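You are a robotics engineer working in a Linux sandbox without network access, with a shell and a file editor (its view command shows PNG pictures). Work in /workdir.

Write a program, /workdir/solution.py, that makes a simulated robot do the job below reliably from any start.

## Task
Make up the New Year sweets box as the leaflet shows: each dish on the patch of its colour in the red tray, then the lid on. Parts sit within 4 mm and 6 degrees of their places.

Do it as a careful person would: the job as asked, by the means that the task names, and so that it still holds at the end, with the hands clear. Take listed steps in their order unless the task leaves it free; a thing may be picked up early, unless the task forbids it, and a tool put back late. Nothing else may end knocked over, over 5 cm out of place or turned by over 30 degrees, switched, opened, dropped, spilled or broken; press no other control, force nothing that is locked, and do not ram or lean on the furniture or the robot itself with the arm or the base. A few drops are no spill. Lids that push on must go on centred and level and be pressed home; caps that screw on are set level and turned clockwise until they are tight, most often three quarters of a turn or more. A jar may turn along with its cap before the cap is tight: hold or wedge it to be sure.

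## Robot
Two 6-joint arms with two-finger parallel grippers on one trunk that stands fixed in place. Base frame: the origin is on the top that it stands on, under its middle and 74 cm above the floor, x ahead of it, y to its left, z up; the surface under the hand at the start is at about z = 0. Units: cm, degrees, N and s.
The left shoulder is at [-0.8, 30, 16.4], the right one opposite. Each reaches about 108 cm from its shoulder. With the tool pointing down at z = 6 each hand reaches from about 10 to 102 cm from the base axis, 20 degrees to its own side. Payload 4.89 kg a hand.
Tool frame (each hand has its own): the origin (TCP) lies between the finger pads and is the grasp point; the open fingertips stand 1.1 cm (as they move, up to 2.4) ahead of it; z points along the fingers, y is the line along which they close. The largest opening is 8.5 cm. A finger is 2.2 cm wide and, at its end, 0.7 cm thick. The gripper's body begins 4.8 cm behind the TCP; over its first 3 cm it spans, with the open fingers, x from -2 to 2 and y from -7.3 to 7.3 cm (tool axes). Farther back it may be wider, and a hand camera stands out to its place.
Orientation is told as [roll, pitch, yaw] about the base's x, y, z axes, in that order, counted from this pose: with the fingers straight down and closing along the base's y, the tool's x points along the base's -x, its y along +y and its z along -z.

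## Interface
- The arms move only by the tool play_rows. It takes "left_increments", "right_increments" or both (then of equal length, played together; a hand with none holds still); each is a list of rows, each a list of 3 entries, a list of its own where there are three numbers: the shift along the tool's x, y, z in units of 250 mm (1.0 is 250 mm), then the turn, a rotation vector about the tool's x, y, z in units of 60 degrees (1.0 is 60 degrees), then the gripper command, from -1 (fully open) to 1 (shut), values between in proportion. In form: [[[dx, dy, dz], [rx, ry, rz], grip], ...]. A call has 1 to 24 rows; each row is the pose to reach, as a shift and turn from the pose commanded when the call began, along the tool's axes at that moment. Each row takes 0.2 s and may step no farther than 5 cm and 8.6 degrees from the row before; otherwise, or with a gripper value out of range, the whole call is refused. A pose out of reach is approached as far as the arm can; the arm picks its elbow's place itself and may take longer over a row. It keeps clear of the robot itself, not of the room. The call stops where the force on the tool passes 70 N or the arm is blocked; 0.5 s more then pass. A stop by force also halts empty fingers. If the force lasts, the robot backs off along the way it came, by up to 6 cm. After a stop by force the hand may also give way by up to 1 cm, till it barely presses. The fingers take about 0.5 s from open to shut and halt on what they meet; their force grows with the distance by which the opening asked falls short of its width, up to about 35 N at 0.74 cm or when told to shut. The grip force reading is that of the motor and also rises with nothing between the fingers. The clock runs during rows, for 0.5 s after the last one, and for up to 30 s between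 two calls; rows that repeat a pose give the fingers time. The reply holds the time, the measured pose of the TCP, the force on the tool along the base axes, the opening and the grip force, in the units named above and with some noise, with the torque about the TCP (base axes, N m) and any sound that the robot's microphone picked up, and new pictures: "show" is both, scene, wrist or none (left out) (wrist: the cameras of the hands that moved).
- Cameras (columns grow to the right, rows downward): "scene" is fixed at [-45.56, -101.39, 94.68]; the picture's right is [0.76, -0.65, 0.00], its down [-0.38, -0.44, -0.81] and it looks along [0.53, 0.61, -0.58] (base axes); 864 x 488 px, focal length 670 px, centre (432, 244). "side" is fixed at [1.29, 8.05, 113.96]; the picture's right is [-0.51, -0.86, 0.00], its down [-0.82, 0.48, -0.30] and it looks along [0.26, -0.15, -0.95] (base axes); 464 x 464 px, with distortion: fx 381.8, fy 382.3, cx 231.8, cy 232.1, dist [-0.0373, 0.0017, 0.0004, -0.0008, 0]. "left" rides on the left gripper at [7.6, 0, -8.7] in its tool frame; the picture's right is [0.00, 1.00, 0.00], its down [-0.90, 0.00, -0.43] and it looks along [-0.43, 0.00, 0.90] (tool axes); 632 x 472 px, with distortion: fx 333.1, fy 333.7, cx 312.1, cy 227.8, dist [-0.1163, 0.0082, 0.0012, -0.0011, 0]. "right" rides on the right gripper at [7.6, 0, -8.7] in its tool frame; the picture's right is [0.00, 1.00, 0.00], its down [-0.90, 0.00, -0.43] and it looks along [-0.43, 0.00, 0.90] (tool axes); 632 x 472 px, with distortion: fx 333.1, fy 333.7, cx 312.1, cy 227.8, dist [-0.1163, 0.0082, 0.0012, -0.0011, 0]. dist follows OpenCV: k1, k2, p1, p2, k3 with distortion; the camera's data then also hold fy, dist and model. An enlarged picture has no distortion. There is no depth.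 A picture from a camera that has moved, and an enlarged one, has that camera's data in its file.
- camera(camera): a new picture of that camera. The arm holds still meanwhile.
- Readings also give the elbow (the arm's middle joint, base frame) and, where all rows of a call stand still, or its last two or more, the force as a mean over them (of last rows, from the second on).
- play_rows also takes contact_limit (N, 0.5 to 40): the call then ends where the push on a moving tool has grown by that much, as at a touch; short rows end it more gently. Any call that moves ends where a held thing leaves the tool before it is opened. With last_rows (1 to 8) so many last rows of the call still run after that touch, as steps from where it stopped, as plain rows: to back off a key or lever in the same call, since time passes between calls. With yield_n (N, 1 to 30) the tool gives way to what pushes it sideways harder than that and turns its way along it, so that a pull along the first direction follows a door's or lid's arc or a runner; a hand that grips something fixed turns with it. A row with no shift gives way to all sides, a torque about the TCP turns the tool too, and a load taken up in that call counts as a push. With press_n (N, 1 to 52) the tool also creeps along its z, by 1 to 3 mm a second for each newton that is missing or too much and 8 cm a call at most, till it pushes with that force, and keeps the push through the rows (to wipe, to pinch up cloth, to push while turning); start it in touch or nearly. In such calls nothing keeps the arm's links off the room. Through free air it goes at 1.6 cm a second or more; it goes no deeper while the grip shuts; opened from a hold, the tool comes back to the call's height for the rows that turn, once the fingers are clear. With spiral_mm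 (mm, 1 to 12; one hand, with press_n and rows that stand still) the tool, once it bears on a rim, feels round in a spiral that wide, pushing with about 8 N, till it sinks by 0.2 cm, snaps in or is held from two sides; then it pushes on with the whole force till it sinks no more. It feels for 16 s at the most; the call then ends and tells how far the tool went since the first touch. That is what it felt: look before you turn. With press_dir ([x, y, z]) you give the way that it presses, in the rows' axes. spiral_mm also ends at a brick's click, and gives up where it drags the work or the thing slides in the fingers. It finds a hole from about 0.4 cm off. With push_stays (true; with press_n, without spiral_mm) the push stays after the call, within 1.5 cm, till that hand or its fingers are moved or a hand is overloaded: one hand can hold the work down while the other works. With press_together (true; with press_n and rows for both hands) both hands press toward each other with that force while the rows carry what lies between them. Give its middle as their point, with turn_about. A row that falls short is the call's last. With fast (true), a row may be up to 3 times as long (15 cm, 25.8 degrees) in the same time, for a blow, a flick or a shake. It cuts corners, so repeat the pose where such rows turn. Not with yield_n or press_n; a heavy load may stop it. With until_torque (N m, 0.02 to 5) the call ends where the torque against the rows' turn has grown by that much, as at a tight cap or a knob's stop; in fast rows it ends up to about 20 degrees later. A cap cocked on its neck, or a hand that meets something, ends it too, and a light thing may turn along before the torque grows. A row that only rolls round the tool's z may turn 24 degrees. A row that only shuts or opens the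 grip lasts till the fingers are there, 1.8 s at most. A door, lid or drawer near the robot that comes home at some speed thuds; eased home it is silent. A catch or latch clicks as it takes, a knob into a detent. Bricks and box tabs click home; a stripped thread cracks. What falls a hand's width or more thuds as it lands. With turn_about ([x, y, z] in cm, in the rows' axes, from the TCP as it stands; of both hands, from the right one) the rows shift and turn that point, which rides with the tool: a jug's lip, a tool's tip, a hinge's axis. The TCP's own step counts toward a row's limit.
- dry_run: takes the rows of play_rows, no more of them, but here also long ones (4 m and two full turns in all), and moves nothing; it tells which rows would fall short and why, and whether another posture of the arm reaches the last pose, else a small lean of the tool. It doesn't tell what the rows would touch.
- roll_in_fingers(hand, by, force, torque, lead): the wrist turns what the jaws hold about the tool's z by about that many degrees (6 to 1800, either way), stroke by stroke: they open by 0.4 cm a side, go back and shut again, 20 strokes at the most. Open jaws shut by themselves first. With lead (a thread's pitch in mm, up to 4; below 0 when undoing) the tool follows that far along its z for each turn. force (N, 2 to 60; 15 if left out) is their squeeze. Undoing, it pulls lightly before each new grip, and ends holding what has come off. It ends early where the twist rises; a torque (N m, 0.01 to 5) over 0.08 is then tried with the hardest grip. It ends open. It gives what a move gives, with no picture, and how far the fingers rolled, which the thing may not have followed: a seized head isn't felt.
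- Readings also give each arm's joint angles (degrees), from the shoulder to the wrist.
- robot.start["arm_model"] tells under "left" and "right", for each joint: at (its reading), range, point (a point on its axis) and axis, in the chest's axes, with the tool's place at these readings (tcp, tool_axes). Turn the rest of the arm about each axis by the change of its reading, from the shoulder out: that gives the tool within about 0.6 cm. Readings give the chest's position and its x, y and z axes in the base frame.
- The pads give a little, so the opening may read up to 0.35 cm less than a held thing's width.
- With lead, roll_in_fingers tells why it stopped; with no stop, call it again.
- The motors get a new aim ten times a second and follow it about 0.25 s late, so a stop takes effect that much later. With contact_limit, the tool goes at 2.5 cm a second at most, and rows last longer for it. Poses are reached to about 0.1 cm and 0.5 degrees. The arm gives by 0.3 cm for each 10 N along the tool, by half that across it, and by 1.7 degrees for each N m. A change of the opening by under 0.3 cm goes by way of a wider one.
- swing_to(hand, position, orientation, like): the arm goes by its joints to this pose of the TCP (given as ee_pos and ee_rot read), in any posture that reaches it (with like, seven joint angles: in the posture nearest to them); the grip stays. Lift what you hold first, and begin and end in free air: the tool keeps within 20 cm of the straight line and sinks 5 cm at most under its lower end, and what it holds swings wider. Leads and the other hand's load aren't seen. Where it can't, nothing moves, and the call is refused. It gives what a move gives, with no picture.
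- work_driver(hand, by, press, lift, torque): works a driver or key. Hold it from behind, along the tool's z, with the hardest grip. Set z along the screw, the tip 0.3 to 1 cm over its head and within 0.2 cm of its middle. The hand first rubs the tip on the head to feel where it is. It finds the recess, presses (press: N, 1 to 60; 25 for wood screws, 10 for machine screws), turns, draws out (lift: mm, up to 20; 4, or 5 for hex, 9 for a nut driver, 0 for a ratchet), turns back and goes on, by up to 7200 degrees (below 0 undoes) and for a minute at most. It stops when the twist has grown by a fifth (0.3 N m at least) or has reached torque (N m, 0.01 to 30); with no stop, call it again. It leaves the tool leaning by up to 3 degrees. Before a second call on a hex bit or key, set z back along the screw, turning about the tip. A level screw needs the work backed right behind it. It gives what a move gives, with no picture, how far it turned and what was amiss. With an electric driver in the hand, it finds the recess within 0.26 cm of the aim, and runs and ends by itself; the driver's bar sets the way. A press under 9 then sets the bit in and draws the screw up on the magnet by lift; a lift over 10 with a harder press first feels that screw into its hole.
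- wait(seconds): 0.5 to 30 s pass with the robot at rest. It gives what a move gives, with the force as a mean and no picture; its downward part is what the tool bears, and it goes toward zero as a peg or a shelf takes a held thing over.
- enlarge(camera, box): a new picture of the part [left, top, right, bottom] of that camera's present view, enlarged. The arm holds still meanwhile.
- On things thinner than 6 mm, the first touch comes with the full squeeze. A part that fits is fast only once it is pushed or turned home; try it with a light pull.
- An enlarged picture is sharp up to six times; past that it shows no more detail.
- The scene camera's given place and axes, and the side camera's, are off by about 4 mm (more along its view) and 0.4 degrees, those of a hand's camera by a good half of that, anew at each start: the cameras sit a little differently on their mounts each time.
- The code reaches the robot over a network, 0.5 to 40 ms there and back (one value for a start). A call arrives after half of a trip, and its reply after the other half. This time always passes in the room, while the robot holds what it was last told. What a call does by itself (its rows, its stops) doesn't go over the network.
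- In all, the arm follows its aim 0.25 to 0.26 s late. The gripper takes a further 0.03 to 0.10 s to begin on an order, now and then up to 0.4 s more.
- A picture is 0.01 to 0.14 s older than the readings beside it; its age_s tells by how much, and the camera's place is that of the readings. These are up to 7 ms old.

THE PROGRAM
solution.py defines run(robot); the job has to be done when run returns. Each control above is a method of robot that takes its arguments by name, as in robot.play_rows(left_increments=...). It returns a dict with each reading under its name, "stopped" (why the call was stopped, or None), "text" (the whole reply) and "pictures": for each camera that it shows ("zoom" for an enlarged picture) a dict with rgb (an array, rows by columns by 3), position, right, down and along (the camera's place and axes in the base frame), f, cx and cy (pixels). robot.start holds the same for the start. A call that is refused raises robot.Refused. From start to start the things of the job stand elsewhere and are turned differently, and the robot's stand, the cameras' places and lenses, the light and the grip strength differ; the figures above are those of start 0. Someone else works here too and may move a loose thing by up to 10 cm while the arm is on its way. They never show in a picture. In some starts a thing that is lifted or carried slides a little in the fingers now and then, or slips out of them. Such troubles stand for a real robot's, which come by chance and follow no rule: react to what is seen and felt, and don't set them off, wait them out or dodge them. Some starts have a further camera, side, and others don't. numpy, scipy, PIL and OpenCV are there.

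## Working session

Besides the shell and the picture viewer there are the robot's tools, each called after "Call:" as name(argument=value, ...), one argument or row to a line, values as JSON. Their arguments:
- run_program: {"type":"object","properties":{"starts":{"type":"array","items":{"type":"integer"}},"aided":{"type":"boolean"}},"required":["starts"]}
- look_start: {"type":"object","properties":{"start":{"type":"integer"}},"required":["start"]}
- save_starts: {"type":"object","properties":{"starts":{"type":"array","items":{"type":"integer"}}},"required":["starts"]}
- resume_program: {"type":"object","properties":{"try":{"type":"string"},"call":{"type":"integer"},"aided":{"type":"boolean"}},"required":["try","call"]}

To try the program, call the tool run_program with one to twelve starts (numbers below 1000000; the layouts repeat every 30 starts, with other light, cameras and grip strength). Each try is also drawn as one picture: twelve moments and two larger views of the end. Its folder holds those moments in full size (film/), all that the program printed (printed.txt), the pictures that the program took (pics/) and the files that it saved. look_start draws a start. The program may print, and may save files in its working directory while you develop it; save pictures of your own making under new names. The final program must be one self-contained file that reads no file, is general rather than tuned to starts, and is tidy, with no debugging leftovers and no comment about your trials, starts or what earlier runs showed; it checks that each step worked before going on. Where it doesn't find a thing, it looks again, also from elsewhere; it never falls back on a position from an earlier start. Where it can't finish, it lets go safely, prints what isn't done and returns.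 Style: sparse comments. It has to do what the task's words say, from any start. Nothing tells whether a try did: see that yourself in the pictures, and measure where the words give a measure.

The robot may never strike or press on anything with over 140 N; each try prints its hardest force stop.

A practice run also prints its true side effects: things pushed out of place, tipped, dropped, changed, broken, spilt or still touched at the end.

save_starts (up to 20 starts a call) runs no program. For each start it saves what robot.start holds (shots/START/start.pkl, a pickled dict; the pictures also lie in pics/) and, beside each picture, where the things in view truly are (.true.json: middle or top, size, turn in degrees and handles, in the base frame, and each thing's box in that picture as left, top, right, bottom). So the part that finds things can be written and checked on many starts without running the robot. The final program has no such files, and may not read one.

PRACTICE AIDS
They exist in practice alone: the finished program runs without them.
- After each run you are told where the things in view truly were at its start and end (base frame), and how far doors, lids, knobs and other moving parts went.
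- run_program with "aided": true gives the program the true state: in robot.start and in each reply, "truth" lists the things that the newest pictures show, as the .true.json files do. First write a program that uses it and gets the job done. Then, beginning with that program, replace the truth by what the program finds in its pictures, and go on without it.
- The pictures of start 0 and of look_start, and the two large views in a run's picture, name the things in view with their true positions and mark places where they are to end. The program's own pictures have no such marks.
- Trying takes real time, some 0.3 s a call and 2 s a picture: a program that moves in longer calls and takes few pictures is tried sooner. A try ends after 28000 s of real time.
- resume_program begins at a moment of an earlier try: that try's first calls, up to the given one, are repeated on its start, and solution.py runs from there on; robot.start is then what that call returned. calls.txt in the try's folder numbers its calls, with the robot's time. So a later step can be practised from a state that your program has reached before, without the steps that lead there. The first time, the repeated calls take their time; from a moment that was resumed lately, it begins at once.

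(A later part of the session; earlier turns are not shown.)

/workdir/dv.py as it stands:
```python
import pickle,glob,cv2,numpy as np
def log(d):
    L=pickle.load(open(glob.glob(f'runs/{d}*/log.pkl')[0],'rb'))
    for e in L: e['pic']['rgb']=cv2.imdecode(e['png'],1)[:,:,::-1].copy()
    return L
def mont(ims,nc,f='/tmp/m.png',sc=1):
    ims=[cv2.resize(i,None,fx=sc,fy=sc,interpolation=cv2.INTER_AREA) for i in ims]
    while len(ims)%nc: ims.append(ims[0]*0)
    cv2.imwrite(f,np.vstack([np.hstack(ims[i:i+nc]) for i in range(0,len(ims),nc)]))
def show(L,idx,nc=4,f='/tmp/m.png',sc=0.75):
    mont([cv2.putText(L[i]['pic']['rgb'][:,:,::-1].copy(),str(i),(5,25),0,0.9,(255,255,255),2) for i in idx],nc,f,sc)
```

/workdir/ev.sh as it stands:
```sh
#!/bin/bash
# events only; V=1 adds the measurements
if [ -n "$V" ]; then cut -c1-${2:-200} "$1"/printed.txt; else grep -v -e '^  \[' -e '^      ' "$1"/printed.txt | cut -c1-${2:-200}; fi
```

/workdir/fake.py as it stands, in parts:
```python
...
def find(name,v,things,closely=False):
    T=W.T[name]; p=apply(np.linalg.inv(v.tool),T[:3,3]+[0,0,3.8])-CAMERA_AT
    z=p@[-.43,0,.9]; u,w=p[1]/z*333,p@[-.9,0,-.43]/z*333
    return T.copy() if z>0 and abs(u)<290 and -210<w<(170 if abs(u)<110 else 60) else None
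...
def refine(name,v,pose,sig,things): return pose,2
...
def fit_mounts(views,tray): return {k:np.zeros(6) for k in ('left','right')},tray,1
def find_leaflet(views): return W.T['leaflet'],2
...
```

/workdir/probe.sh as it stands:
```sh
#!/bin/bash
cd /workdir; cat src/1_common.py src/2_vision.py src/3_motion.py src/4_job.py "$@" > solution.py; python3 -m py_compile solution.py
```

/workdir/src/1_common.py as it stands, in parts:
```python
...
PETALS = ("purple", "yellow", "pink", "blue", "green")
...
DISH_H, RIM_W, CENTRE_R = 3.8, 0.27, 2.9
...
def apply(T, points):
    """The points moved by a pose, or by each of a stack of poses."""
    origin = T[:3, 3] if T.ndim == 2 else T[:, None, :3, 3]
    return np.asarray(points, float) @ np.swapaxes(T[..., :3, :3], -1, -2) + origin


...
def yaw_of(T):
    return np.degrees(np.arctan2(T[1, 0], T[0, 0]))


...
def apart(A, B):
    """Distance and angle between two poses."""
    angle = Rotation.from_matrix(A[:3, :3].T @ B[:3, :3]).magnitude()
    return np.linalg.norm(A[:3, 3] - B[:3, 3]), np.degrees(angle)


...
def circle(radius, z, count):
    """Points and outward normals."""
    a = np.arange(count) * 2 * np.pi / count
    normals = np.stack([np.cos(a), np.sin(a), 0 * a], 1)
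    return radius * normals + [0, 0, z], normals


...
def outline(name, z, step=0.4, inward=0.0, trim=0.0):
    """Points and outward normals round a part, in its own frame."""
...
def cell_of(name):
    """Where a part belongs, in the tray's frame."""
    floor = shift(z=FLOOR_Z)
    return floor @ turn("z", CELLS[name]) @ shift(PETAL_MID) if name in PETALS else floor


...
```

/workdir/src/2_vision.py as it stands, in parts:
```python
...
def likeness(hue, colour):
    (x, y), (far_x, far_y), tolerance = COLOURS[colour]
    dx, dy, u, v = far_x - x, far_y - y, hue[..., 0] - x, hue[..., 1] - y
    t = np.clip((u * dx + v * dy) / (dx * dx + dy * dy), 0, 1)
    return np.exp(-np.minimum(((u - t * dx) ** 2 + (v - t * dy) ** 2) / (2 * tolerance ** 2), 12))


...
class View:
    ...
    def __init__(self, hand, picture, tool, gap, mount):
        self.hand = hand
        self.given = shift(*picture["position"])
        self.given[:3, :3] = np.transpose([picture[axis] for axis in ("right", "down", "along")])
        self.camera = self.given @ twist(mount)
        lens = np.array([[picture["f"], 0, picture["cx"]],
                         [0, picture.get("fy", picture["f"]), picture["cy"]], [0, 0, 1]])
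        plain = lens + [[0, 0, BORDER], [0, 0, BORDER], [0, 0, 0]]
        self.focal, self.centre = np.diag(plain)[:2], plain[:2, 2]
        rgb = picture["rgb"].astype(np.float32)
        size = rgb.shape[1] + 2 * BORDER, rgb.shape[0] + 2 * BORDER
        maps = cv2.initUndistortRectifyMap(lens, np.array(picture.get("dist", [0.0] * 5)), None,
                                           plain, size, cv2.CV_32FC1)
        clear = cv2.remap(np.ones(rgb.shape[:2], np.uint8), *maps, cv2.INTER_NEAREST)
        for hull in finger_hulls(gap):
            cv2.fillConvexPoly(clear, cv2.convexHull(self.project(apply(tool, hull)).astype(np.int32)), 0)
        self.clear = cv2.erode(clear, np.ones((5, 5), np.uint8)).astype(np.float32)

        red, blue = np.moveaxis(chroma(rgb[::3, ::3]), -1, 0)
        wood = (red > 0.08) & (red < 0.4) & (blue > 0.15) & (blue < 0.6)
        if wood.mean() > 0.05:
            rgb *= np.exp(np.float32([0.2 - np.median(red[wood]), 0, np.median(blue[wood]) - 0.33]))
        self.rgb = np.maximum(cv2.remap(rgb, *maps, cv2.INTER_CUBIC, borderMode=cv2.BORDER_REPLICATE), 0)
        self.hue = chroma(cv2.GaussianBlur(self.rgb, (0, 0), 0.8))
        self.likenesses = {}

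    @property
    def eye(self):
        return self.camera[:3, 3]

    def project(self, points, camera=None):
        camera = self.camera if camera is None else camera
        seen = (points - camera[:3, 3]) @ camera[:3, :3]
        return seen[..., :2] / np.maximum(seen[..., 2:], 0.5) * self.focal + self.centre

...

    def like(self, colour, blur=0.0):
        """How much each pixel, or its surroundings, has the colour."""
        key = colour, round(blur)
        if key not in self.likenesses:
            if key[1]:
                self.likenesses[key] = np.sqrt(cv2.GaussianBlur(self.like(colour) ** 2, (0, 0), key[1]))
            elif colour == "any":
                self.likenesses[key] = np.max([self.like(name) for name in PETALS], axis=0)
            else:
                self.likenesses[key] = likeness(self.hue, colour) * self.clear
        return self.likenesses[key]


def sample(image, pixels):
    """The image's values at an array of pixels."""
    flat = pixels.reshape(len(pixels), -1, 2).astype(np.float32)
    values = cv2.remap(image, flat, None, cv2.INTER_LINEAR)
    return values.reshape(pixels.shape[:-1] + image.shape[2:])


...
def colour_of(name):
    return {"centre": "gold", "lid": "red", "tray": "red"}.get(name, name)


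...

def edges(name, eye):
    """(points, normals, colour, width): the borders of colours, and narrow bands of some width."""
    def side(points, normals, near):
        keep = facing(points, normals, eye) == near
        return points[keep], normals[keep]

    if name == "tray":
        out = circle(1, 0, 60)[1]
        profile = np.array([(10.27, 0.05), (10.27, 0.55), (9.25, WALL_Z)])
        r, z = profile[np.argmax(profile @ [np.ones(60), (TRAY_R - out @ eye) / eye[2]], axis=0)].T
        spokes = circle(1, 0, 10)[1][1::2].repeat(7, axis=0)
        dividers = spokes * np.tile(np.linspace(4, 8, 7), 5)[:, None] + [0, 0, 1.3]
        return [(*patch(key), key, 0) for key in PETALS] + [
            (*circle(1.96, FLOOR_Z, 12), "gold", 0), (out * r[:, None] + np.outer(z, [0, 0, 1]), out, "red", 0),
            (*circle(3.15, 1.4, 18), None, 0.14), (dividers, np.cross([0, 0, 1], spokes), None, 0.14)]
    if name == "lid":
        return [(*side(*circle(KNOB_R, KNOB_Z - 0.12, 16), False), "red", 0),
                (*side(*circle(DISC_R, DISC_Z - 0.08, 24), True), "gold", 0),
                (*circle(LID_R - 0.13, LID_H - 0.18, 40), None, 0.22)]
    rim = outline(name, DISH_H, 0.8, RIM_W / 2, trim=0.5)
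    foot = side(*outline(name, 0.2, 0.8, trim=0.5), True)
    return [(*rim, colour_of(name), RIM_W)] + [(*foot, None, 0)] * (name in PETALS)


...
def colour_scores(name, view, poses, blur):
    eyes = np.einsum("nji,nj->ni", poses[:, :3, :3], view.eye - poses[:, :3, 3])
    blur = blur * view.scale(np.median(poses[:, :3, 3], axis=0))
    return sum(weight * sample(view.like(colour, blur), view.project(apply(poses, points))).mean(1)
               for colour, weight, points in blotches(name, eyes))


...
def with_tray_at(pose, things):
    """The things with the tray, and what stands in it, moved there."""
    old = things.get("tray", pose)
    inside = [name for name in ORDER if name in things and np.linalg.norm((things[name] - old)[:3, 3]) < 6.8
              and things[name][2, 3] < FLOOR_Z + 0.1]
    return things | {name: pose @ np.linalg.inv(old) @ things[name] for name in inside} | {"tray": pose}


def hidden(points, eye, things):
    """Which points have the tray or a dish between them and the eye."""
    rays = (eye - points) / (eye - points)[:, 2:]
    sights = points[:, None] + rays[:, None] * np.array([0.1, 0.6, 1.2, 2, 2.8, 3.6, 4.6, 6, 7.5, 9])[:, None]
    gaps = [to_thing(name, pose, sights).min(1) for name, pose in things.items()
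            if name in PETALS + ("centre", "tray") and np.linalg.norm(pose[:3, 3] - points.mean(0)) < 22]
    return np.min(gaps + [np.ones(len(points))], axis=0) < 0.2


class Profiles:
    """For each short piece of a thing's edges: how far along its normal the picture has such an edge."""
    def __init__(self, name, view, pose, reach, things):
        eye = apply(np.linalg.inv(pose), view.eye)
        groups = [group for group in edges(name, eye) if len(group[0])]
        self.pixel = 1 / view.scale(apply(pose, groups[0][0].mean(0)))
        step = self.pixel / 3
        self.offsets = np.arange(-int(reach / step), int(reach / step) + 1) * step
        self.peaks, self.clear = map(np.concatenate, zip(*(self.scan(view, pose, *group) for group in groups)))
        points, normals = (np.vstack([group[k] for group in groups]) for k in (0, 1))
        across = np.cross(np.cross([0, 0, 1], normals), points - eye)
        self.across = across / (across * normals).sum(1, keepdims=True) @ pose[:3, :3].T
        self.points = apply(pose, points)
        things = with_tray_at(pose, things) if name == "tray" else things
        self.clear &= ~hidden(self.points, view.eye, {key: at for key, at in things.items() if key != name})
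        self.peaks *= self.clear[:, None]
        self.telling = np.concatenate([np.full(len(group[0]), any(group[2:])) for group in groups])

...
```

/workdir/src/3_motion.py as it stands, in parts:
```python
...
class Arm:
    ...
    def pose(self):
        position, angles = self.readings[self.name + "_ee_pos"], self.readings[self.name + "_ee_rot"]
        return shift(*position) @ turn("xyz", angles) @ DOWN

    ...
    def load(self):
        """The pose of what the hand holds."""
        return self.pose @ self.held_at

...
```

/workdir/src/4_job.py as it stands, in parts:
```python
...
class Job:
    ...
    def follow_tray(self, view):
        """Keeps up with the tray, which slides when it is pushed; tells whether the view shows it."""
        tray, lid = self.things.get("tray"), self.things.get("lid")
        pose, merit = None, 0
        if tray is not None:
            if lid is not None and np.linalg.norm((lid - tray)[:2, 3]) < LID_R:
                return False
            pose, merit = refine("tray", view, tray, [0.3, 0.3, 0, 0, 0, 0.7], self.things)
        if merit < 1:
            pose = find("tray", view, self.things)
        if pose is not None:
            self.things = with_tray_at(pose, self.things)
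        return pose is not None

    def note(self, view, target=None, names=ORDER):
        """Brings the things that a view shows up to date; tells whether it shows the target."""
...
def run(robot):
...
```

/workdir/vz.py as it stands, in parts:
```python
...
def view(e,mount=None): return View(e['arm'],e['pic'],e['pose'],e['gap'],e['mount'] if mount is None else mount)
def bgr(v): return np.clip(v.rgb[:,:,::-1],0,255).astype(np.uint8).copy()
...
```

```bash
cd /workdir && V=1 ./ev.sh runs/020_start0 220 | grep -e held -e saw -e touch -e review -e NOT | cut -c1-200 | sed -n 1,140p
```

```text
      saw purple [11.79  6.11  0.  ] yaw -98.7 tilt 0.0  off seat 29.65 26.7  ERR [ 0. -0.  0.] yaw 0.3 tilt 0.0/0
      saw purple [11.81  6.14  0.  ] yaw -98.7 tilt 0.0  off seat 29.66 26.7  ERR [0.02 0.02 0.  ] yaw 0.3 tilt 0.0/0
      held purple change [-0.01 -0.14  0.02] 0.9 vs seat [-25.74 -14.96   0.6 ] yaw -27.6 tilt 0.1 tray [32.01 -7.98] 0.0  ERR [-0.11  0.06  0.01] yaw 0.5 tilt 0.1/0
      held purple change [-0.05  0.04 -0.01] 0.2 vs seat [ 7.41 -0.28  5.19] yaw -0.2 tilt 0.3 tray [31.98 -7.91] -0.0  ERR [-0.09  0.03 -0.01] yaw -0.3 tilt 0.3/0
      held purple change [ 0.03 -0.    0.03] 0.3 vs seat [7.52 0.14 2.79] yaw 0.1 tilt 0.2 tray [31.97 -7.88] 0.0  ERR [-0.04 -0.01  0.1 ] yaw 0.1 tilt 0.2/0
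      held purple change [0.01 0.   0.04] 0.1 vs seat [ 0.06 -0.03  2.78] yaw 0.2 tilt 0.2 tray [31.97 -7.9 ] 0.0  ERR [-0.1   0.01  0.08] yaw 0.2 tilt 0.2/0
      touch right to [ 33.96 -13.66   4.4 ] at [ 33.9  -13.62   4.49] ['contact_limit'] F [1.3, -0.1, 0.5] M [-0.02, 0.0, 0.01] gap 5.59 stopped in row 7 (right hand): the force on the tool changed by
      saw purple [ 33.8  -13.58   0.6 ] yaw -71.9 tilt 0.0  off seat 0.08 0.2  ERR [-0.02 -0.    0.  ] yaw 0.1 tilt 0.0/0
      saw yellow [22.24 25.56  0.  ] yaw -102.3 tilt 0.0  off seat 30.13 174.2  ERR [-0.04  0.04  0.  ] yaw -0.3 tilt 0.0/0
      saw yellow [22.23 25.55  0.  ] yaw -102.4 tilt 0.0  off seat 30.12 174.3  ERR [-0.05  0.03  0.  ] yaw -0.4 tilt 0.0/0
      held yellow change [ 0.02  0.11 -0.04] 0.7 vs seat [22.82 19.67  0.54] yaw -173.9 tilt 0.2 tray [31.99 -7.94] -0.1  ERR [0.05 0.04 0.04] yaw 0.0 tilt 0.2/0
      held yellow change [ 0.05  0.25 -0.04] 2.5 vs seat [-0.05  0.25  5.03] yaw 1.6 tilt 0.5 tray [31.97 -7.95] 0.3  ERR [-0.09  0.11  0.04] yaw -0.1 tilt 0.5/0
      held yellow change [-0.02  0.05  0.04] 0.1 vs seat [-0.11  0.    2.56] yaw -0.1 tilt 0.2 tray [31.95 -7.95] 0.2  ERR [-0.07  0.07  0.07] yaw 0.1 tilt 0.2/0
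      touch right to [34.18 -2.38  4.51] at [34.23 -2.38  5.63] ['contact_limit'] F [0.6, -0.7, -0.6] M [0.0, -0.01, -0.02] gap 5.55 stopped in row 4 (right hand): the force on the tool changed by as 
      saw yellow [33.91 -2.29  0.6 ] yaw 71.8 tilt 0.0  off seat 0.09 0.4  ERR [-0.02  0.03  0.  ] yaw -0.2 tilt 0.0/0
      saw pink [ 14.05 -16.74  -0.  ] yaw -17.1 tilt 0.0  off seat 25.65 17.2  ERR [ 0.07 -0.02 -0.  ] yaw -0.1 tilt 0.0/0
      saw pink [ 14.03 -16.73   0.  ] yaw -17.1 tilt 0.0  off seat 25.67 17.2  ERR [ 0.04 -0.    0.  ] yaw -0.1 tilt 0.0/0
      held pink change [-0.01  0.07  0.08] 0.9 vs seat [-24.26  -8.76   0.59] yaw -16.2 tilt 0.2 tray [32.12 -7.9 ] 0.1  ERR [ 0.    0.03 -0.01] yaw -0.2 tilt 0.2/0
    play right to [ 13.92 -16.78   9.49] at [ 13.95 -16.81   9.58] [] F [-0.4, -0.9, 0.0] M [-0.01, 0.03, 0.02] gap 0.0 stopped in row 3 (right hand): the held thing left the tool; the comma []
      saw pink [ 13.2  -16.04   0.  ] yaw -2.6 tilt 0.0  off seat 26.14 2.2  ERR [0.02 0.07 0.  ] yaw 0.4 tilt 0.0/0
review [] t=356
  [32] t=364 call 137 look right recover/review/views_of [33.6 -8.1 22.6] gap 0.0
      saw purple [ 33.83 -13.63   0.6 ] yaw -72.1 tilt 0.0  off seat 0.08 0.1  ERR [ 0.   -0.05  0.  ] yaw -0.1 tilt 0.0/0
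      saw yellow [33.94 -2.3   0.6 ] yaw 72.0 tilt 0.0  off seat 0.07 0.1  ERR [0.01 0.02 0.  ] yaw -0.0 tilt 0.0/0
      saw pink [ 13.22 -16.04   0.  ] yaw -2.6 tilt 0.0  off seat 26.26 2.7  ERR [0.04 0.07 0.  ] yaw 0.4 tilt 0.0/0
      saw pink [ 13.23 -16.08   0.  ] yaw -2.5 tilt 0.0  off seat 26.27 2.7  ERR [0.04 0.03 0.  ] yaw 0.5 tilt 0.0/0
      held pink change [ 0.03 -0.05 -0.17] 1.1 vs seat [-25.    -8.25   0.5 ] yaw -3.3 tilt 0.6 tray [32.18 -7.89] 0.1  ERR [ 0.01  0.   -0.  ] yaw -0.2 tilt 0.6/0
    play right to [30.   24.    9.74] at [21.8   5.31  9.86] [] F [-0.9, 0.0, 0.0] M [-0.01, -0.01, -0.01] gap 0.0 stopped in row 10 (right hand): the held thing left the tool; the comm []
    target pink NOT SEEN
      saw pink [16.45 -9.96 -0.  ] yaw -13.6 tilt 0.0  off seat 21.65 13.7  ERR [-0.03 -0.04 -0.  ] yaw 0.4 tilt 0.0/0
      saw pink [16.47 -9.95 -0.  ] yaw -13.7 tilt 0.0  off seat 21.70 13.4  ERR [-0.01 -0.03 -0.  ] yaw 0.3 tilt 0.0/0
review [] t=442
  [39] t=448 call 170 look right recover/review/views_of [33.7 -8.  22.6] gap 0.0
      saw purple [ 33.81 -13.63   0.6 ] yaw -72.1 tilt 0.0  off seat 0.08 0.1  ERR [-0.01 -0.05  0.  ] yaw -0.1 tilt 0.0/0
      saw yellow [33.92 -2.31  0.6 ] yaw 72.0 tilt 0.0  off seat 0.07 0.1  ERR [-0.    0.01  0.  ] yaw -0.0 tilt 0.0/0
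      saw pink [16.46 -9.96 -0.  ] yaw -13.7 tilt 0.0  off seat 21.72 13.5  ERR [-0.03 -0.04 -0.  ] yaw 0.3 tilt 0.0/0
      saw pink [16.46 -9.96  0.  ] yaw -13.8 tilt 0.0  off seat 21.72 13.5  ERR [-0.02 -0.04  0.  ] yaw 0.2 tilt 0.0/0
      held pink change [ 0.01  0.07 -0.05] 0.3 vs seat [-21.57  -2.12   0.57] yaw -13.7 tilt 0.1 tray [32.08 -7.96] -0.2  ERR [ 0.02  0.01 -0.03] yaw 0.1 tilt 0.1/0
      held pink change [-0.03  0.43 -0.45] 4.2 vs seat [7.67 0.7  4.64] yaw 3.9 tilt 0.8 tray [31.96 -7.94] -0.0  ERR [-0.02  0.05  0.05] yaw -0.2 tilt 0.8/1
      held pink change [ 0.02 -0.03  0.01] 0.2 vs seat [ 7.47 -0.17  2.75] yaw 0.5 tilt 0.3 tray [31.95 -7.95] -0.0  ERR [0.04 0.06 0.05] yaw 0.4 tilt 0.3/0
      held pink change [-0.01 -0.05 -0.01] 0.2 vs seat [ 0.03 -0.04  2.77] yaw 0.1 tilt 0.4 tray [31.99 -7.96] -0.0  ERR [ 0.03  0.01 -0.03] yaw 0.0 tilt 0.4/1
      touch right to [37.98 -8.4   4.97] at [37.95 -8.4   5.03] ['contact_limit'] F [-0.5, 0.3, 1.0] M [0.0, 0.08, -0.02] gap 5.59 stopped in row 6 (right hand): the force on the tool changed by as mu
      saw pink [38.   -7.92  0.6 ] yaw 0.1 tilt 0.0  off seat 0.04 0.2  ERR [ 0.02 -0.02  0.  ] yaw 0.1 tilt 0.0/0
      saw blue [ 20.54 -30.66   0.  ] yaw -98.4 tilt 0.0  off seat 20.31 45.7  ERR [-0.05  0.02  0.  ] yaw -0.4 tilt 0.0/0
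      touch right to [ 20.5 -30.5   5.5] at [ 20.6  -30.54   6.13] ['contact_limit'] F [0.9, -0.4, 1.1] M [0.01, -0.05, 0.02] gap 0.01 stopped in row 5 (right hand): the force on the tool changed by a
      saw blue [ 23.01 -20.92   0.  ] yaw -98.6 tilt 0.0  off seat 10.35 45.4  ERR [ 0.02 -0.04  0.  ] yaw -0.6 tilt 0.0/0
      saw blue [ 22.99 -20.89   0.  ] yaw -98.4 tilt 0.0  off seat 10.33 45.4  ERR [ 0.01 -0.01  0.  ] yaw -0.4 tilt 0.0/0
      saw blue [ 22.99 -20.86   0.  ] yaw -98.5 tilt 0.0  off seat 10.36 45.3  ERR [0.01 0.02 0.  ] yaw -0.5 tilt 0.0/0
      held blue change [-0.01  0.01  0.04] 0.7 vs seat [8.99 5.16 0.68] yaw 46.1 tilt 0.2 tray [32.03 -7.87] 0.2  ERR [-0.01  0.   -0.01] yaw 0.3 tilt 0.2/0
      held blue change [ 0.01 -0.02  0.03] 0.2 vs seat [ 7.35 -0.12  5.11] yaw 0.3 tilt 0.4 tray [32.02 -7.92] 0.2  ERR [-0.07  0.04  0.02] yaw 0.4 tilt 0.4/1
      held blue change [ 0.01 -0.03  0.03] 0.2 vs seat [7.6  0.07 2.91] yaw 0.0 tilt 0.2 tray [32.02 -7.89] 0.1  ERR [-0.06  0.08  0.02] yaw 0.1 tilt 0.2/0
      held blue change [-0.03  0.02 -0.02] 0.3 vs seat [-0.03 -0.04  2.57] yaw -0.1 tilt 0.1 tray [32.01 -7.91] 0.2  ERR [-0.06  0.04  0.08] yaw 0.1 tilt 0.1/0
      touch right to [ 27.15 -11.52   4.39] at [ 27.09 -11.48   5.41] ['contact_limit'] F [-0.2, 0.5, -1.7] M [0.0, -0.01, 0.0] gap 5.58 stopped in row 6 (right hand): the force on the tool changed by
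      saw blue [ 27.13 -11.47   0.6 ] yaw -143.8 tilt 0.0  off seat 0.02 0.4  ERR [-0.    0.08  0.  ] yaw 0.2 tilt 0.0/0
      saw green [36.18  9.94  0.  ] yaw 163.0 tilt 0.0  off seat 16.95 19.2  ERR [-0.04  0.01  0.  ] yaw -0.0 tilt 0.0/0
      saw green [36.19  9.94  0.  ] yaw 163.1 tilt 0.0  off seat 16.96 19.3  ERR [-0.03  0.02  0.  ] yaw 0.1 tilt 0.0/0
      held green change [ 0.03 -0.1  -0.06] 1.0 vs seat [  1.15 -16.9    0.61] yaw 18.4 tilt 0.5 tray [32.   -7.93] -0.2  ERR [-0.03  0.    0.02] yaw 0.2 tilt 0.5/0
      held green change [-0.05 -0.01  0.04] 0.4 vs seat [ 7.45 -0.2   5.02] yaw -0.1 tilt 0.1 tray [32.06 -8.03] -0.1  ERR [-0.02  0.01  0.02] yaw -0.3 tilt 0.1/0
      held green change [0.04 0.03 0.  ] 0.4 vs seat [7.47 0.05 2.85] yaw -0.2 tilt 0.2 tray [32.05 -8.01] -0.0  ERR [-0.02  0.02 -0.05] yaw -0.2 tilt 0.2/0
      held green change [-0.    0.05  0.04] 0.2 vs seat [-0.02 -0.03  2.77] yaw 0.1 tilt 0.4 tray [32.   -8.03] -0.0  ERR [-0.04 -0.03 -0.03] yaw 0.0 tilt 0.4/0
      touch left to [27.11 -4.53  4.46] at [27.08 -4.54  5.31] ['contact_limit'] F [0.4, -0.8, -1.3] M [-0.01, -0.01, 0.01] gap 5.59 stopped in row 6 (left hand): the force on the tool changed by as m
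      saw green [27.15 -4.46  0.6 ] yaw 144.1 tilt 0.0  off seat 0.02 0.1  ERR [ 0.02 -0.01  0.  ] yaw 0.1 tilt 0.0/0
      saw centre [43.26 25.59  0.  ] yaw -0.0 tilt 0.0  off seat 35.40 0.0  ERR [ 0.06 -0.01  0.  ] yaw -0.0 tilt 0.0/0
      saw centre [43.3  25.59  0.  ] yaw -0.0 tilt 0.0  off seat 35.42 0.0  ERR [ 0.1  -0.01  0.  ] yaw -0.0 tilt 0.0/0
      held centre change [ 0.01 -0.03  0.  ] 0.2 vs seat [-33.57  11.08   0.56] yaw -0.0 tilt 0.1 tray [32.02 -7.98] -0.0  ERR [ 0.07  0.02 -0.04] yaw 0.0 tilt 0.1/0
      held centre change [-0.02 -0.01 -0.01] 0.1 vs seat [-0.02 -0.1   5.05] yaw 0.0 tilt 0.1 tray [31.98 -8.  ] -0.1  ERR [-0.01  0.01  0.05] yaw 0.0 tilt 0.1/0
      held centre change [0.02 0.03 0.01] 0.2 vs seat [ 0.01 -0.05  2.47] yaw 0.0 tilt 0.2 tray [32.   -8.02] 0.3  ERR [ 0.05 -0.03 -0.03] yaw 0.0 tilt 0.2/0
      saw centre [32.  -8.   0.6] yaw -89.1 tilt 0.0  off seat 0.03 0.0  ERR [-0. -0. -0.] yaw 0.0 tilt 0.0/0
review [] t=754
  [69] t=770 call 299 look right advance/review/views_of [33.6 -8.2 22.8] gap 6.39
      saw blue [ 27.14 -11.5    0.6 ] yaw -143.6 tilt 0.0  off seat 0.25 1.9  ERR [0.01 0.05 0.  ] yaw 0.4 tilt 0.0/0
      saw centre [31.97 -7.96  0.6 ] yaw -88.4 tilt 0.0  off seat 0.04 0.0  ERR [-0.03  0.04  0.  ] yaw 0.0 tilt 0.0/0
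      saw green [27.11 -4.45  0.6 ] yaw 143.8 tilt 0.0  off seat 0.23 2.5  ERR [-0.02 -0.    0.  ] yaw -0.2 tilt 0.0/0
      saw pink [37.99 -7.94  0.6 ] yaw 0.1 tilt 0.0  off seat 0.18 2.1  ERR [ 0.01 -0.04  0.  ] yaw 0.1 tilt 0.0/0
      saw purple [ 33.8  -13.61   0.6 ] yaw -72.1 tilt 0.0  off seat 0.27 2.4  ERR [-0.02 -0.03 -0.  ] yaw -0.1 tilt 0.0/0
      saw yellow [33.92 -2.3   0.6 ] yaw 72.0 tilt 0.0  off seat 0.31 2.3  ERR [-0.    0.02 -0.  ] yaw -0.0 tilt 0.0/0
      saw lid [ 37.32 -35.08   0.  ] yaw 0.0 tilt 0.0  off seat 27.62 0.0  ERR [-0.08  0.02  0.  ] yaw 0.0 tilt 0.0/0
      saw lid [ 37.31 -35.08   0.  ] yaw 0.0 tilt 0.0  off seat 27.61 0.0  ERR [-0.09  0.02  0.  ] yaw 0.0 tilt 0.0/0
      held lid change [-0.01 -0.04  0.13] 0.6 vs seat [27.03  5.19  0.64] yaw -0.0 tilt 0.4 tray [32.   -7.99] 2.2  ERR [-0.1   0.02  0.05] yaw -0.0 tilt 0.4/0
      held lid change [0.03 0.02 0.01] 0.2 vs seat [ 0.17 -0.01  5.09] yaw 0.0 tilt 0.3 tray [32.   -7.99] 2.2  ERR [-0.14  0.05 -0.  ] yaw -0.0 tilt 0.3/0
      held lid change [-0.02 -0.01 -0.03] 0.1 vs seat [-0.17 -0.06  2.52] yaw 0.0 tilt 0.3 tray [32.   -7.99] 2.2  ERR [-0.14  0.07  0.03] yaw -0.0 tilt 0.3/1
      touch right to [32.09 -8.06  8.09] at [32.13 -8.22  8.15] ['contact_limit'] F [0.5, 0.3, -2.8] M [0.04, -0.04, -0.03] gap 2.79 stopped in row 7 (right hand): the force on the tool changed by as 
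      saw lid [32.   -8.18  0.6 ] yaw -89.7 tilt 0.0  off seat 0.19 0.0  ERR [-0.1   0.02  0.  ] yaw -0.0 tilt 0.0/0
```

```bash
cd /workdir && cat vz.py t18.py
```

```text
from dv import *
import time
exec(open('src/1_common.py').read())
_s=open('src/stub_vision.py').read(); exec(_s[:_s.index('class View')])
exec(compile(open('src/2_vision.py').read(),'src/2_vision.py','exec'))
exec(compile(open('src/3_motion.py').read(),'src/3_motion.py','exec'))
np.set_printoptions(precision=2,suppress=True,linewidth=200)
def view(e,mount=None): return View(e['arm'],e['pic'],e['pose'],e['gap'],e['mount'] if mount is None else mount)
def bgr(v): return np.clip(v.rgb[:,:,::-1],0,255).astype(np.uint8).copy()
LOGS=['013_start0','013_start8','013_start6','013_start19','013_start1','013_start26']
def anytrue(L,name):
    for e in L:
        T,_=true_pose(name,e['truth'])
        if T is not None: return T
def mounts(L):
    T=anytrue(L,'tray'); T=L[-1]['things']['tray'] if T is None else T
    V=[view(e,np.zeros(6)) for e in L if ('calibrate' in e['stack'] or 'survey' in e['stack']) and not e['done']]
    return fit_mounts([v for v in V if find('tray',v,{'tray':T}) is not None],T)[0]
def inview(v,T,z=3.8,r=3):
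    p=v.project(apply(T,circle(r,z,12)[0])); return sample(v.clear,p[None])[0].mean()
def draw(im,v,n,P,col):
    for g in edges(n,apply(np.linalg.inv(P),v.eye)):
        for p in v.project(apply(P,g[0])): cv2.circle(im,(int(p[0]*8),int(p[1]*8)),9,col,-1,cv2.LINE_AA,3)
def panel(v,n,c,r,poses,label,like=None):
    im=bgr(v); p=v.project(np.array([c]))[0]; h=r*v.scale(np.array(c)); k=360/(2*h)
    A=np.array([[k,0,180-k*p[0]],[0,k,180-k*p[1]]]); im=cv2.warpAffine(np.clip(im*1.25,0,255).astype(np.uint8),A,(360,360),flags=cv2.INTER_CUBIC)
    lk=cv2.warpAffine((v.like(like or colour_of(n))*255).astype(np.uint8),A,(360,360)); lk=cv2.cvtColor(lk,cv2.COLOR_GRAY2BGR)
    for P,col in poses:
        for g in edges(n,apply(np.linalg.inv(P),v.eye)):
            for q in v.project(apply(P,g[0])):
                q=A@np.r_[q,1]
                for x in (im,lk): cv2.circle(x,(int(q[0]*8),int(q[1]*8)),12,col,-1,cv2.LINE_AA,3)
    cv2.putText(im,label,(3,16),0,0.5,(255,255,255),1,cv2.LINE_AA)
    return np.hstack([im,lk])
_LC={}
def LM(d):
    if d not in _LC: L=log(d); _LC[d]=L,mounts(L)
    return _LC[d]
from vz import *
import sys
for d in sys.argv[1:]:
    L,M=LM(d); print(d); errs=[]
    T0=anytrue(L,'tray')
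    for i,e in enumerate(L):
        if not e['part']: continue
        T,t=true_pose('tray',e['truth'])
        if T is None: T=e['things']['tray']; tr='?'
        else: tr=''
        v=view(e,M[e['arm']]); dist=np.linalg.norm(v.eye-T[:3,3])
        if dist>36 or np.linalg.norm(e['pose'][:2,3]-T[:2,3])>16: continue
        th={k:x for k,x in e['things'].items()}
        for n in ORDER:
            P,_=true_pose(n,e['truth'])
            if P is not None: th[n]=P
        t0=time.time()
        P,m=refine('tray',v,T@shift(0.2,-0.15)@turn('z',0.5),[.3,.3,0,0,0,1],th); t1=time.time()-t0
        s=Profiles('tray',v,P,0.2,th); c=colour_scores('tray',v,P[None],0.05)[0]
        _,bad=refine('tray',v,T@shift(1.8,1.0),[.3,.3,0,0,0,1],th)
        print(' ',i,e['part'],e['stack'][-1],'z %.0f'%e['pose'][2,3],(P-T)[:2,3],'%.1f'%wrap(yaw_of(P)-yaw_of(T)),tr,'merit %.1f bad %.1f col %.2f n %d'%(m,bad,c,s.clear.sum()),'%.2fs'%t1)
```

```bash
cd /workdir && export OMP_NUM_THREADS=1 OPENBLAS_NUM_THREADS=1 && cat > t19.py <<'EOF'
from vz import *
L=log('020_start0')
for i in (64,65,66,67,68,69):
    e=L[i]; v=view(e); th=e['things']; T=th['tray']
    P,m=refine('tray',v,T,[.3,.3,0,0,0,.7],th); s=Profiles('tray',v,P,0.2,th)
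    F=find('tray',v,th)
    print(i,e['stack'][-2:],'yaw in %.1f out %.1f merit %.2f n %d col %.2f'%(yaw_of(T),yaw_of(P),m,s.clear.sum(),colour_scores('tray',v,P[None],0.05)[0]),None if F is None else (F[:2,3],yaw_of(F)))
im=bgr(v); pts=v.project(s.points[s.clear])
im=cv2.resize(im,None,fx=3,fy=3,interpolation=cv2.INTER_CUBIC)
for p in pts: cv2.circle(im,(int(p[0]*3+1),int(p[1]*3+1)),2,(255,255,255),-1)
c=(v.project(T[None,:3,3])[0]*3).astype(int); cv2.imwrite('/tmp/m.png',im[c[1]-450:c[1]+450,c[0]-450:c[0]+450])
EOF
python3 t19.py
```

```text
64 ['pick', 'confirm'] yaw in -0.0 out -0.0 merit 0.00 n 0 col 0.00 None
65 ['place', 'measure_hold'] yaw in -0.0 out -0.0 merit 0.00 n 0 col 0.00 None
66 ['insert', 'measure_hold'] yaw in -0.0 out -0.1 merit 1.48 n 52 col 0.61 (array([31.99, -8.01]), np.float64(-0.1794288039053584))
67 ['insert', 'measure_hold'] yaw in -0.1 out 0.3 merit 1.64 n 26 col 0.59 (array([32.  , -8.01]), np.float64(0.3764117822090373))
68 ['advance', 'place'] yaw in 0.3 out 1.5 merit 1.50 n 32 col 0.81 (array([31.99, -8.  ]), np.float64(-3.38380341673934))
69 ['review', 'views_of'] yaw in 1.5 out 2.1 merit 1.48 n 44 col 0.70 (array([31.99, -7.99]), np.float64(-0.311104134704157))
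```

View /tmp/m.png

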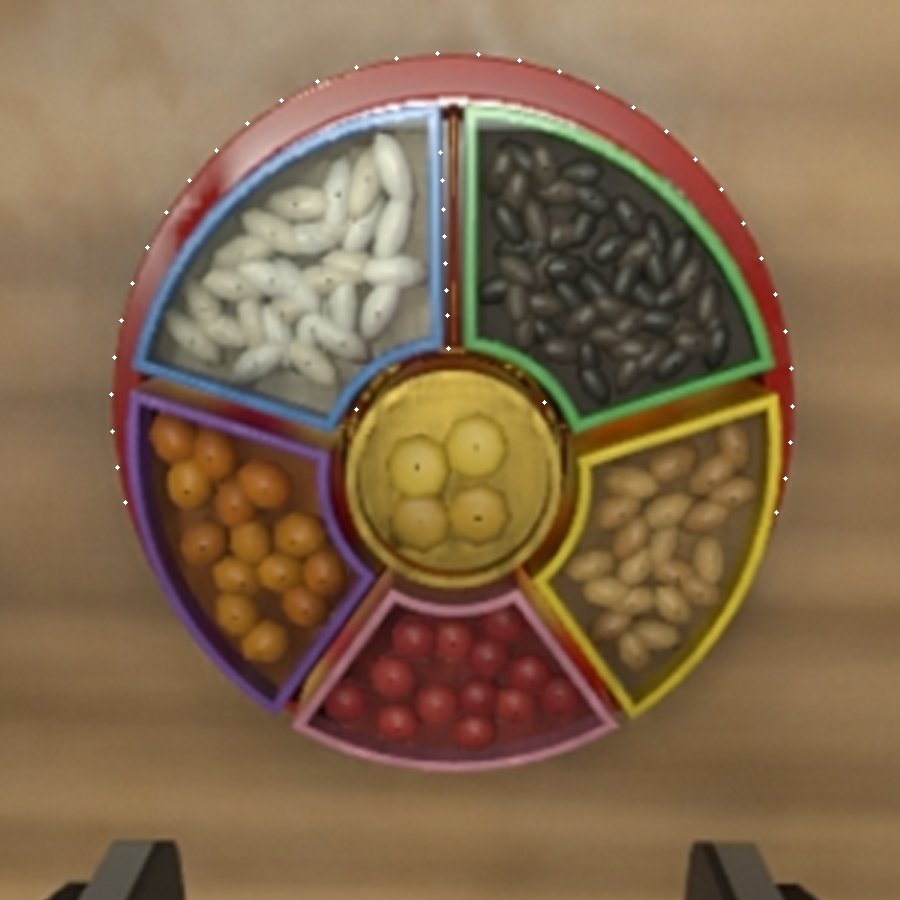

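```bash
cd /workdir && export OMP_NUM_THREADS=1 OPENBLAS_NUM_THREADS=1 && python3 - <<'EOF'
p='src/2_vision.py'; s=open(p).read()
old=s[s.index('    def like(self, colour, blur=0.0):'):s.index('def sample(image')]
new='''    def like(self, colour, blur=0.0):
        """How much each pixel, or its surroundings, has the colour."""
        return colour_map(self, colour, round(blur))


@functools.lru_cache(maxsize=36)
def colour_map(view, colour, blur):
    if blur:
        return np.sqrt(cv2.GaussianBlur(view.like(colour) ** 2, (0, 0), blur))
    if colour == "any":
        return np.max([view.like(name) for name in PETALS], axis=0)
    return likeness(view.hue, colour) * view.clear


'''
s=s.replace(old,new).replace("        self.likenesses = {}\n","")
s=s.replace('''def edges(name, eye):
    """(points, normals, colour, width): the borders of colours, and narrow bands of some width."""
''','''def rim_band(name, pose):
    points, normals = outline(name, DISH_H, 0.8, RIM_W / 2, trim=0.5)
    return apply(pose, points), normals @ pose[:3, :3].T, colour_of(name), RIM_W


def edges(name, eye):
    """(points, normals, colour, width): the borders of colours, and narrow bands of some width."""
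''')
s=s.replace('''    rim = outline(name, DISH_H, 0.8, RIM_W / 2, trim=0.5)
    foot = side(*outline(name, 0.2, 0.8, trim=0.5), True)
    return [(*rim, colour_of(name), RIM_W)] + [(*foot, None, 0)] * (name in PETALS)
''','''    foot = side(*outline(name, 0.2, 0.8, trim=0.5), True)
    return [rim_band(name, np.eye(4))] + [(*foot, None, 0)] * (name in PETALS)
''')
s=s.replace('''        groups = [group for group in edges(name, eye) if len(group[0])]
''','''        groups = [group for group in edges(name, eye) if len(group[0])]
        if name == "tray":
            things = with_tray_at(pose, things)
            groups += [rim_band(key, cell_of(key)) for key in PETALS
                       if key in things and apart(things[key], pose @ cell_of(key))[0] < 0.5]
''')
s=s.replace('''        things = with_tray_at(pose, things) if name == "tray" else things
''','')
s=s.replace("np.array([0.1, 0.6, 1.2, 2,","np.array([0.3, 0.7, 1.2, 2,")
open(p,'w').write(s)
EOF
python3 t19.py; python3 t18.py 020_start0 016_start6 | cut -c1-120
```

```text
64 ['pick', 'confirm'] yaw in -0.0 out -0.0 merit 0.00 n 0 col 0.00 None
65 ['place', 'measure_hold'] yaw in -0.0 out -0.0 merit 0.00 n 0 col 0.00 None
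66 ['insert', 'measure_hold'] yaw in -0.0 out 0.0 merit 1.69 n 212 col 0.61 (array([32.01, -7.99]), np.float64(0.010376106467205189))
67 ['insert', 'measure_hold'] yaw in -0.1 out 0.1 merit 1.65 n 127 col 0.60 (array([32.02, -8.01]), np.float64(0.025135371619146127))
68 ['advance', 'place'] yaw in 0.3 out 0.0 merit 2.39 n 197 col 0.88 (array([32.  , -7.99]), np.float64(0.006437305786577436))
69 ['review', 'views_of'] yaw in 1.5 out -0.0 merit 2.23 n 214 col 0.80 (array([31.99, -7.96]), np.float64(-0.05299744398134328))
020_start0
  18 purple measure_hold z 10 [-0.02  0.09] 0.0  merit 2.3 bad 0.4 col 0.84 n 207 0.20s
  19 purple measure_hold z 7 [-0.03  0.12] 0.0  merit 2.0 bad 0.4 col 0.70 n 172 0.21s
  20 purple measure_hold z 7 [-0.03  0.11] 0.0  merit 1.8 bad 0.3 col 0.63 n 158 0.20s
  21 purple place z 12 [-0.02  0.08] -0.0  merit 2.2 bad 0.4 col 0.84 n 221 0.24s
  25 yellow measure_hold z 10 [-0.04  0.06] 0.0  merit 1.8 bad 0.4 col 0.64 n 143 0.29s
  26 yellow measure_hold z 7 [-0.07  0.06] -0.2  merit 1.6 bad 0.5 col 0.59 n 142 0.26s
  27 yellow place z 12 [-0.01  0.02] -0.2  merit 2.0 bad 0.4 col 0.78 n 216 0.23s
  32 pink views_of z 23 [0.02 0.03] -0.2  merit 2.2 bad 0.5 col 0.83 n 242 0.23s
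  36 pink views_of z 17 [ 0.05 -0.01] -0.1  merit 2.2 bad 0.4 col 0.79 n 197 0.29s
  38 pink views_of z 17 [0.08 0.01] -0.3  merit 1.4 bad 0.3 col 0.52 n 93 0.28s
  39 pink views_of z 23 [0.01 0.02] -0.2  merit 2.2 bad 0.5 col 0.82 n 243 0.21s
  40 pink confirm z 11 [0.07 0.06] -0.3  merit 1.6 bad 0.2 col 0.59 n 150 0.34s
  41 pink confirm z 6 [0.24 0.16] 0.7  merit 0.9 bad 0.2 col 0.31 n 76 0.36s
  42 pink measure_hold z 5 [0.22 0.18] 1.1  merit 0.6 bad 0.2 col 0.23 n 64 0.33s
  43 pink measure_hold z 10 [-0.03  0.07] -0.2  merit 1.9 bad 0.4 col 0.69 n 165 0.34s
  44 pink measure_hold z 8 [-0.05  0.08] -0.2  merit 1.6 bad 0.4 col 0.58 n 133 0.31s
  45 pink measure_hold z 8 [-0.02  0.07] 0.0  merit 1.9 bad 0.4 col 0.70 n 142 0.35s
  46 pink place z 12 [0.01 0.07] -0.1  merit 2.1 bad 0.5 col 0.85 n 204 0.35s
  48 blue slide z 14 [0.03 0.06] -0.2  merit 1.8 bad 0.5 col 0.65 n 133 0.29s
  49 blue confirm z 11 [0.01 0.09] 0.1  merit 2.0 bad 0.4 col 0.71 n 153 0.26s
  50 blue confirm z 6 [0.03 0.13] 0.2  merit 1.2 bad 0.5 col 0.42 n 81 0.32s
  51 blue measure_hold z 5 [0.19 0.26] 1.4  merit 0.9 bad 0.4 col 0.32 n 73 0.28s
  52 blue measure_hold z 10 [0.02 0.1 ] 0.2  merit 2.1 bad 0.4 col 0.74 n 161 0.31s
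  53 blue measure_hold z 7 [0.02 0.12] 0.2  merit 1.7 bad 0.4 col 0.63 n 139 0.30s
  54 blue measure_hold z 7 [0.03 0.09] 0.0  merit 1.7 bad 0.5 col 0.62 n 130 0.42s
  55 blue place z 12 [-0.    0.07] -0.1  merit 2.1 bad 0.4 col 0.77 n 205 0.29s
  59 green measure_hold z 10 [ 0.05 -0.03] -0.1  merit 1.9 bad 0.5 col 0.69 n 131 0.40s
  60 green measure_hold z 7 [ 0.04 -0.01] -0.0  merit 1.6 bad 0.5 col 0.59 n 111 0.37s
  61 green measure_hold z 7 [0. 0.] 0.2  merit 1.4 bad 0.1 col 0.52 n 113 0.35s
  62 green place z 12 [0.01 0.04] 0.1  merit 2.2 bad 0.3 col 0.78 n 193 0.41s
  66 centre measure_hold z 10 [0.01 0.01] 0.0  merit 1.7 bad 0.3 col 0.61 n 155 0.36s
  67 centre measure_hold z 8 [ 0.03 -0.  ] 0.1  merit 1.7 bad 0.2 col 0.59 n 163 0.42s
  68 centre place z 14 [0.   0.01] 0.0  merit 2.4 bad 0.3 col 0.88 n 197 0.35s
  69 centre views_of z 23 [-0.01  0.04] -0.1  merit 2.2 bad 0.6 col 0.80 n 208 0.33s
  73 lid measure_hold z 13 [-0.04  0.03] -0.0  merit 1.5 bad 0.1 col 0.53 n 158 0.38s
  74 lid measure_hold z 11 [-0.05  0.05] -0.1  merit 1.4 bad 0.1 col 0.51 n 147 0.35s
  75 lid place z 15 [-0.03  0.06] 0.0  merit 1.8 bad 0.1 col 0.65 n 168 0.39s
016_start6
  20 purple inspect z 17 [0.04 0.01] 0.0  merit 1.5 bad 0.4 col 0.55 n 107 0.20s
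  24 purple measure_hold z 10 [-0.03  0.06] -0.0  merit 2.4 bad 0.4 col 0.85 n 205 0.24s
  25 purple measure_hold z 7 [-0.02  0.08] 0.0  merit 1.9 bad 0.4 col 0.68 n 165 0.26s
  26 purple measure_hold z 8 [0.   0.06] -0.0  merit 1.8 bad 0.4 col 0.65 n 151 0.27s
  27 purple measure_hold z 6 [-0.    0.07] -0.0  merit 1.8 bad 0.4 col 0.64 n 153 0.27s
  28 purple measure_hold z 5 [0.04 0.03] -0.1  merit 1.8 bad 0.3 col 0.65 n 168 0.27s
  29 purple place z 12 [0.03 0.01] -0.4  merit 2.1 bad 0.3 col 0.82 n 216 0.26s
  35 yellow inspect z 17 [ 0.07 -0.04] -0.2  merit 2.2 bad 0.4 col 0.93 n 238 0.17s
  39 yellow measure_hold z 9 [ 0.05 -0.06] -0.1  merit 1.7 bad 0.4 col 0.60 n 150 0.20s
  40 yellow measure_hold z 7 [ 0.   -0.06] -0.5  merit 1.7 bad 0.4 col 0.60 n 134 0.27s
  41 yellow measure_hold z 4 [ 0.03 -0.09] -0.3  merit 1.7 bad 0.4 col 0.60 n 153 0.24s
  42 yellow place z 12 [ 0.02 -0.07] -0.3  merit 2.0 bad 0.4 col 0.76 n 214 0.27s
  48 pink measure_hold z 9 [-0.05 -0.05] -0.2  merit 1.6 bad 0.4 col 0.58 n 153 0.34s
  49 pink measure_hold z 7 [-0.03 -0.09] -0.2  merit 1.3 bad 0.3 col 0.45 n 124 0.22s
  50 pink measure_hold z 7 [-0.06 -0.02] -0.5  merit 1.7 bad 0.4 col 0.66 n 135 0.26s
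  51 pink measure_hold z 6 [-0.04 -0.  ] -0.3  merit 1.7 bad 0.3 col 0.63 n 115 0.28s
  52 pink measure_hold z 5 [-0.05 -0.02] -0.4  merit 1.7 bad 0.4 col 0.61 n 139 0.44s
  53 pink place z 12 [-0.03 -0.04] -0.5  merit 2.0 bad 0.4 col 0.77 n 201 0.36s
  57 blue measure_hold z 9 [0.08 0.04] -0.4  merit 2.0 bad 0.4 col 0.73 n 154 0.22s
  58 blue measure_hold z 7 [0.1  0.01] -0.4  merit 1.7 bad 0.4 col 0.62 n 137 0.22s
  59 blue measure_hold z 7 [ 0.08 -0.01] -0.1  merit 1.6 bad 0.6 col 0.59 n 130 0.26s
  60 blue measure_hold z 4 [0.1  0.01] 0.2  merit 1.7 bad 0.4 col 0.62 n 147 0.24s
  61 blue place z 12 [ 0.09 -0.  ] -0.2  merit 2.2 bad 0.4 col 0.78 n 207 0.21s
  65 green measure_hold z 10 [ 0.08 -0.07] -0.1  merit 2.1 bad 0.5 col 0.75 n 141 0.24s
  66 green measure_hold z 8 [ 0.09 -0.08] -0.2  merit 1.9 bad 0.5 col 0.67 n 119 0.25s
  67 green measure_hold z 7 [ 0.05 -0.03] 0.1  merit 1.7 bad 0.1 col 0.60 n 120 0.25s
  68 green measure_hold z 5 [ 0.08 -0.06] -0.1  merit 1.6 bad 0.2 col 0.58 n 132 0.32s
  69 green place z 12 [ 0.06 -0.08] -0.0  merit 2.0 bad 0.2 col 0.79 n 195 0.29s
  77 centre measure_hold z 10 [ 0.06 -0.04] 0.1  merit 1.6 bad 0.3 col 0.56 n 162 0.24s
  78 centre measure_hold z 8 [ 0.04 -0.03] 0.0  merit 1.7 bad 0.3 col 0.61 n 166 0.26s
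  79 centre measure_hold z 6 [ 0.04 -0.05] 0.0  merit 1.6 bad 0.3 col 0.58 n 165 0.30s
  80 centre place z 14 [ 0.03 -0.05] 0.0  merit 2.1 bad 0.4 col 0.86 n 199 0.28s
  81 centre review z 23 [-0.   -0.04] -0.4  merit 2.1 bad 0.7 col 0.78 n 212 0.30s
  85 lid measure_hold z 13 [ 0.05 -0.08] 0.1  merit 1.4 bad 0.1 col 0.50 n 157 0.33s
  86 lid measure_hold z 11 [ 0.08 -0.12] -0.2  merit 1.4 bad 0.2 col 0.51 n 148 0.25s
  87 lid measure_hold z 9 [ 0.08 -0.09] 0.0  merit 1.4 bad 0.1 col 0.49 n 135 0.37s
  88 lid measure_hold z 8 [ 0.07 -0.05] 0.0  merit 1.3 bad 0.1 col 0.48 n 132 0.31s
  89 lid place z 15 [ 0.02 -0.04] 0.4  merit 1.5 bad 0.1 col 0.63 n 170 0.30s
```

```bash
cd /workdir && export OMP_NUM_THREADS=1 OPENBLAS_NUM_THREADS=1 && python3 - <<'EOF'
p='src/4_job.py'; s=open(p).read()
old=s[s.index('        tray, lid = self.things.get("tray")'):s.index('        if merit < 1:\n            pose = find("tray"')]
new='''        pose, merit = None, 0
        if "tray" in self.things:
            pose, merit = refine("tray", view, self.things["tray"], [0.3, 0.3, 0, 0, 0, 0.7], self.things)
'''
s=s.replace(old,new)
open(p,'w').write(s)
EOF
cat > t20.py <<'EOF'
from vz import *
import resource,pickle,cProfile,pstats
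exec(compile(open('src/4_job.py').read(),'src/4_job.py','exec'))
L=log('020_start0')[:15]
class R: start=pickle.load(open('shots/0/start.pkl','rb'))
j=Job(R); rss=lambda s:print(s,resource.getrusage(0).ru_maxrss//1024,'MB cpu %.1f'%time.process_time())
rss('start'); V=[]
def main():
    for e in L:
        v=view(e,np.zeros(6)); V.append(v); j.note(v)
        if len(V)==7: rss('7 views'); find_leaflet(V); rss('leaflet')
    rss('15'); W=[v for v in V if find('tray',v,j.things) is not None]; rss('find'); print(fit_mounts(W,j.things['tray'])); rss('mounts')
cProfile.run('main()','/tmp/p'); pstats.Stats('/tmp/p').sort_stats('tottime').print_stats(14)
EOF
python3 t20.py | cut -c1-160
```

```text
start 174 MB cpu 1.3
7 views 282 MB cpu 15.2
leaflet 283 MB cpu 18.2
15 375 MB cpu 33.2
find 375 MB cpu 42.9
({'left': array([ 0.11, -0.06,  0.08,  0.09,  0.09,  0.14]), 'right': array([ 0.26, -0.1 , -0.04, -0.28,  0.07, -0.2 ])}, array([[ 1.  , -0.  ,  0.  , 32.01],
       [ 0.  ,  1.  ,  0.  , -7.98],
       [-0.  , -0.  ,  1.  ,  0.  ],
       [ 0.  ,  0.  ,  0.  ,  1.  ]]), np.float64(0.5825656387711818))
mounts 375 MB cpu 48.4
Mon Dec 21 20:00:15 2026    /tmp/p

         1916629 function calls (1910539 primitive calls) in 46.685 seconds

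   Ordered by: internal time
   List reduced from 286 to 14 due to restriction <14>

   ncalls  tottime  percall  cumtime  percall filename:lineno(function)
    12332    9.400    0.001    9.400    0.001 src/2_vision.py:75(project)
    16958    6.526    0.000    6.676    0.000 <string>:57(apply)
     1204    5.804    0.005    5.804    0.005 {GaussianBlur}
      668    4.286    0.006    4.498    0.007 src/2_vision.py:25(likeness)
    57846    3.450    0.000    3.450    0.000 {method 'reduce' of 'numpy.ufunc' objects}
    16931    3.182    0.000    3.182    0.000 {remap}
     3841    1.389    0.000    2.521    0.001 src/2_vision.py:134(facing)
     2852    1.298    0.000    3.757    0.001 src/2_vision.py:138(lowered)
     2676    1.220    0.000   12.842    0.005 src/2_vision.py:258(scan)
1872/1714    1.139    0.001   11.464    0.007 src/2_vision.py:94(colour_map)
     5195    0.997    0.000    1.169    0.000 src/2_vision.py:289(match)
    39383    0.442    0.000    0.442    0.000 {method 'astype' of 'numpy.ndarray' objects}
       30    0.319    0.011    0.319    0.011 src/2_vision.py:20(chroma)
```

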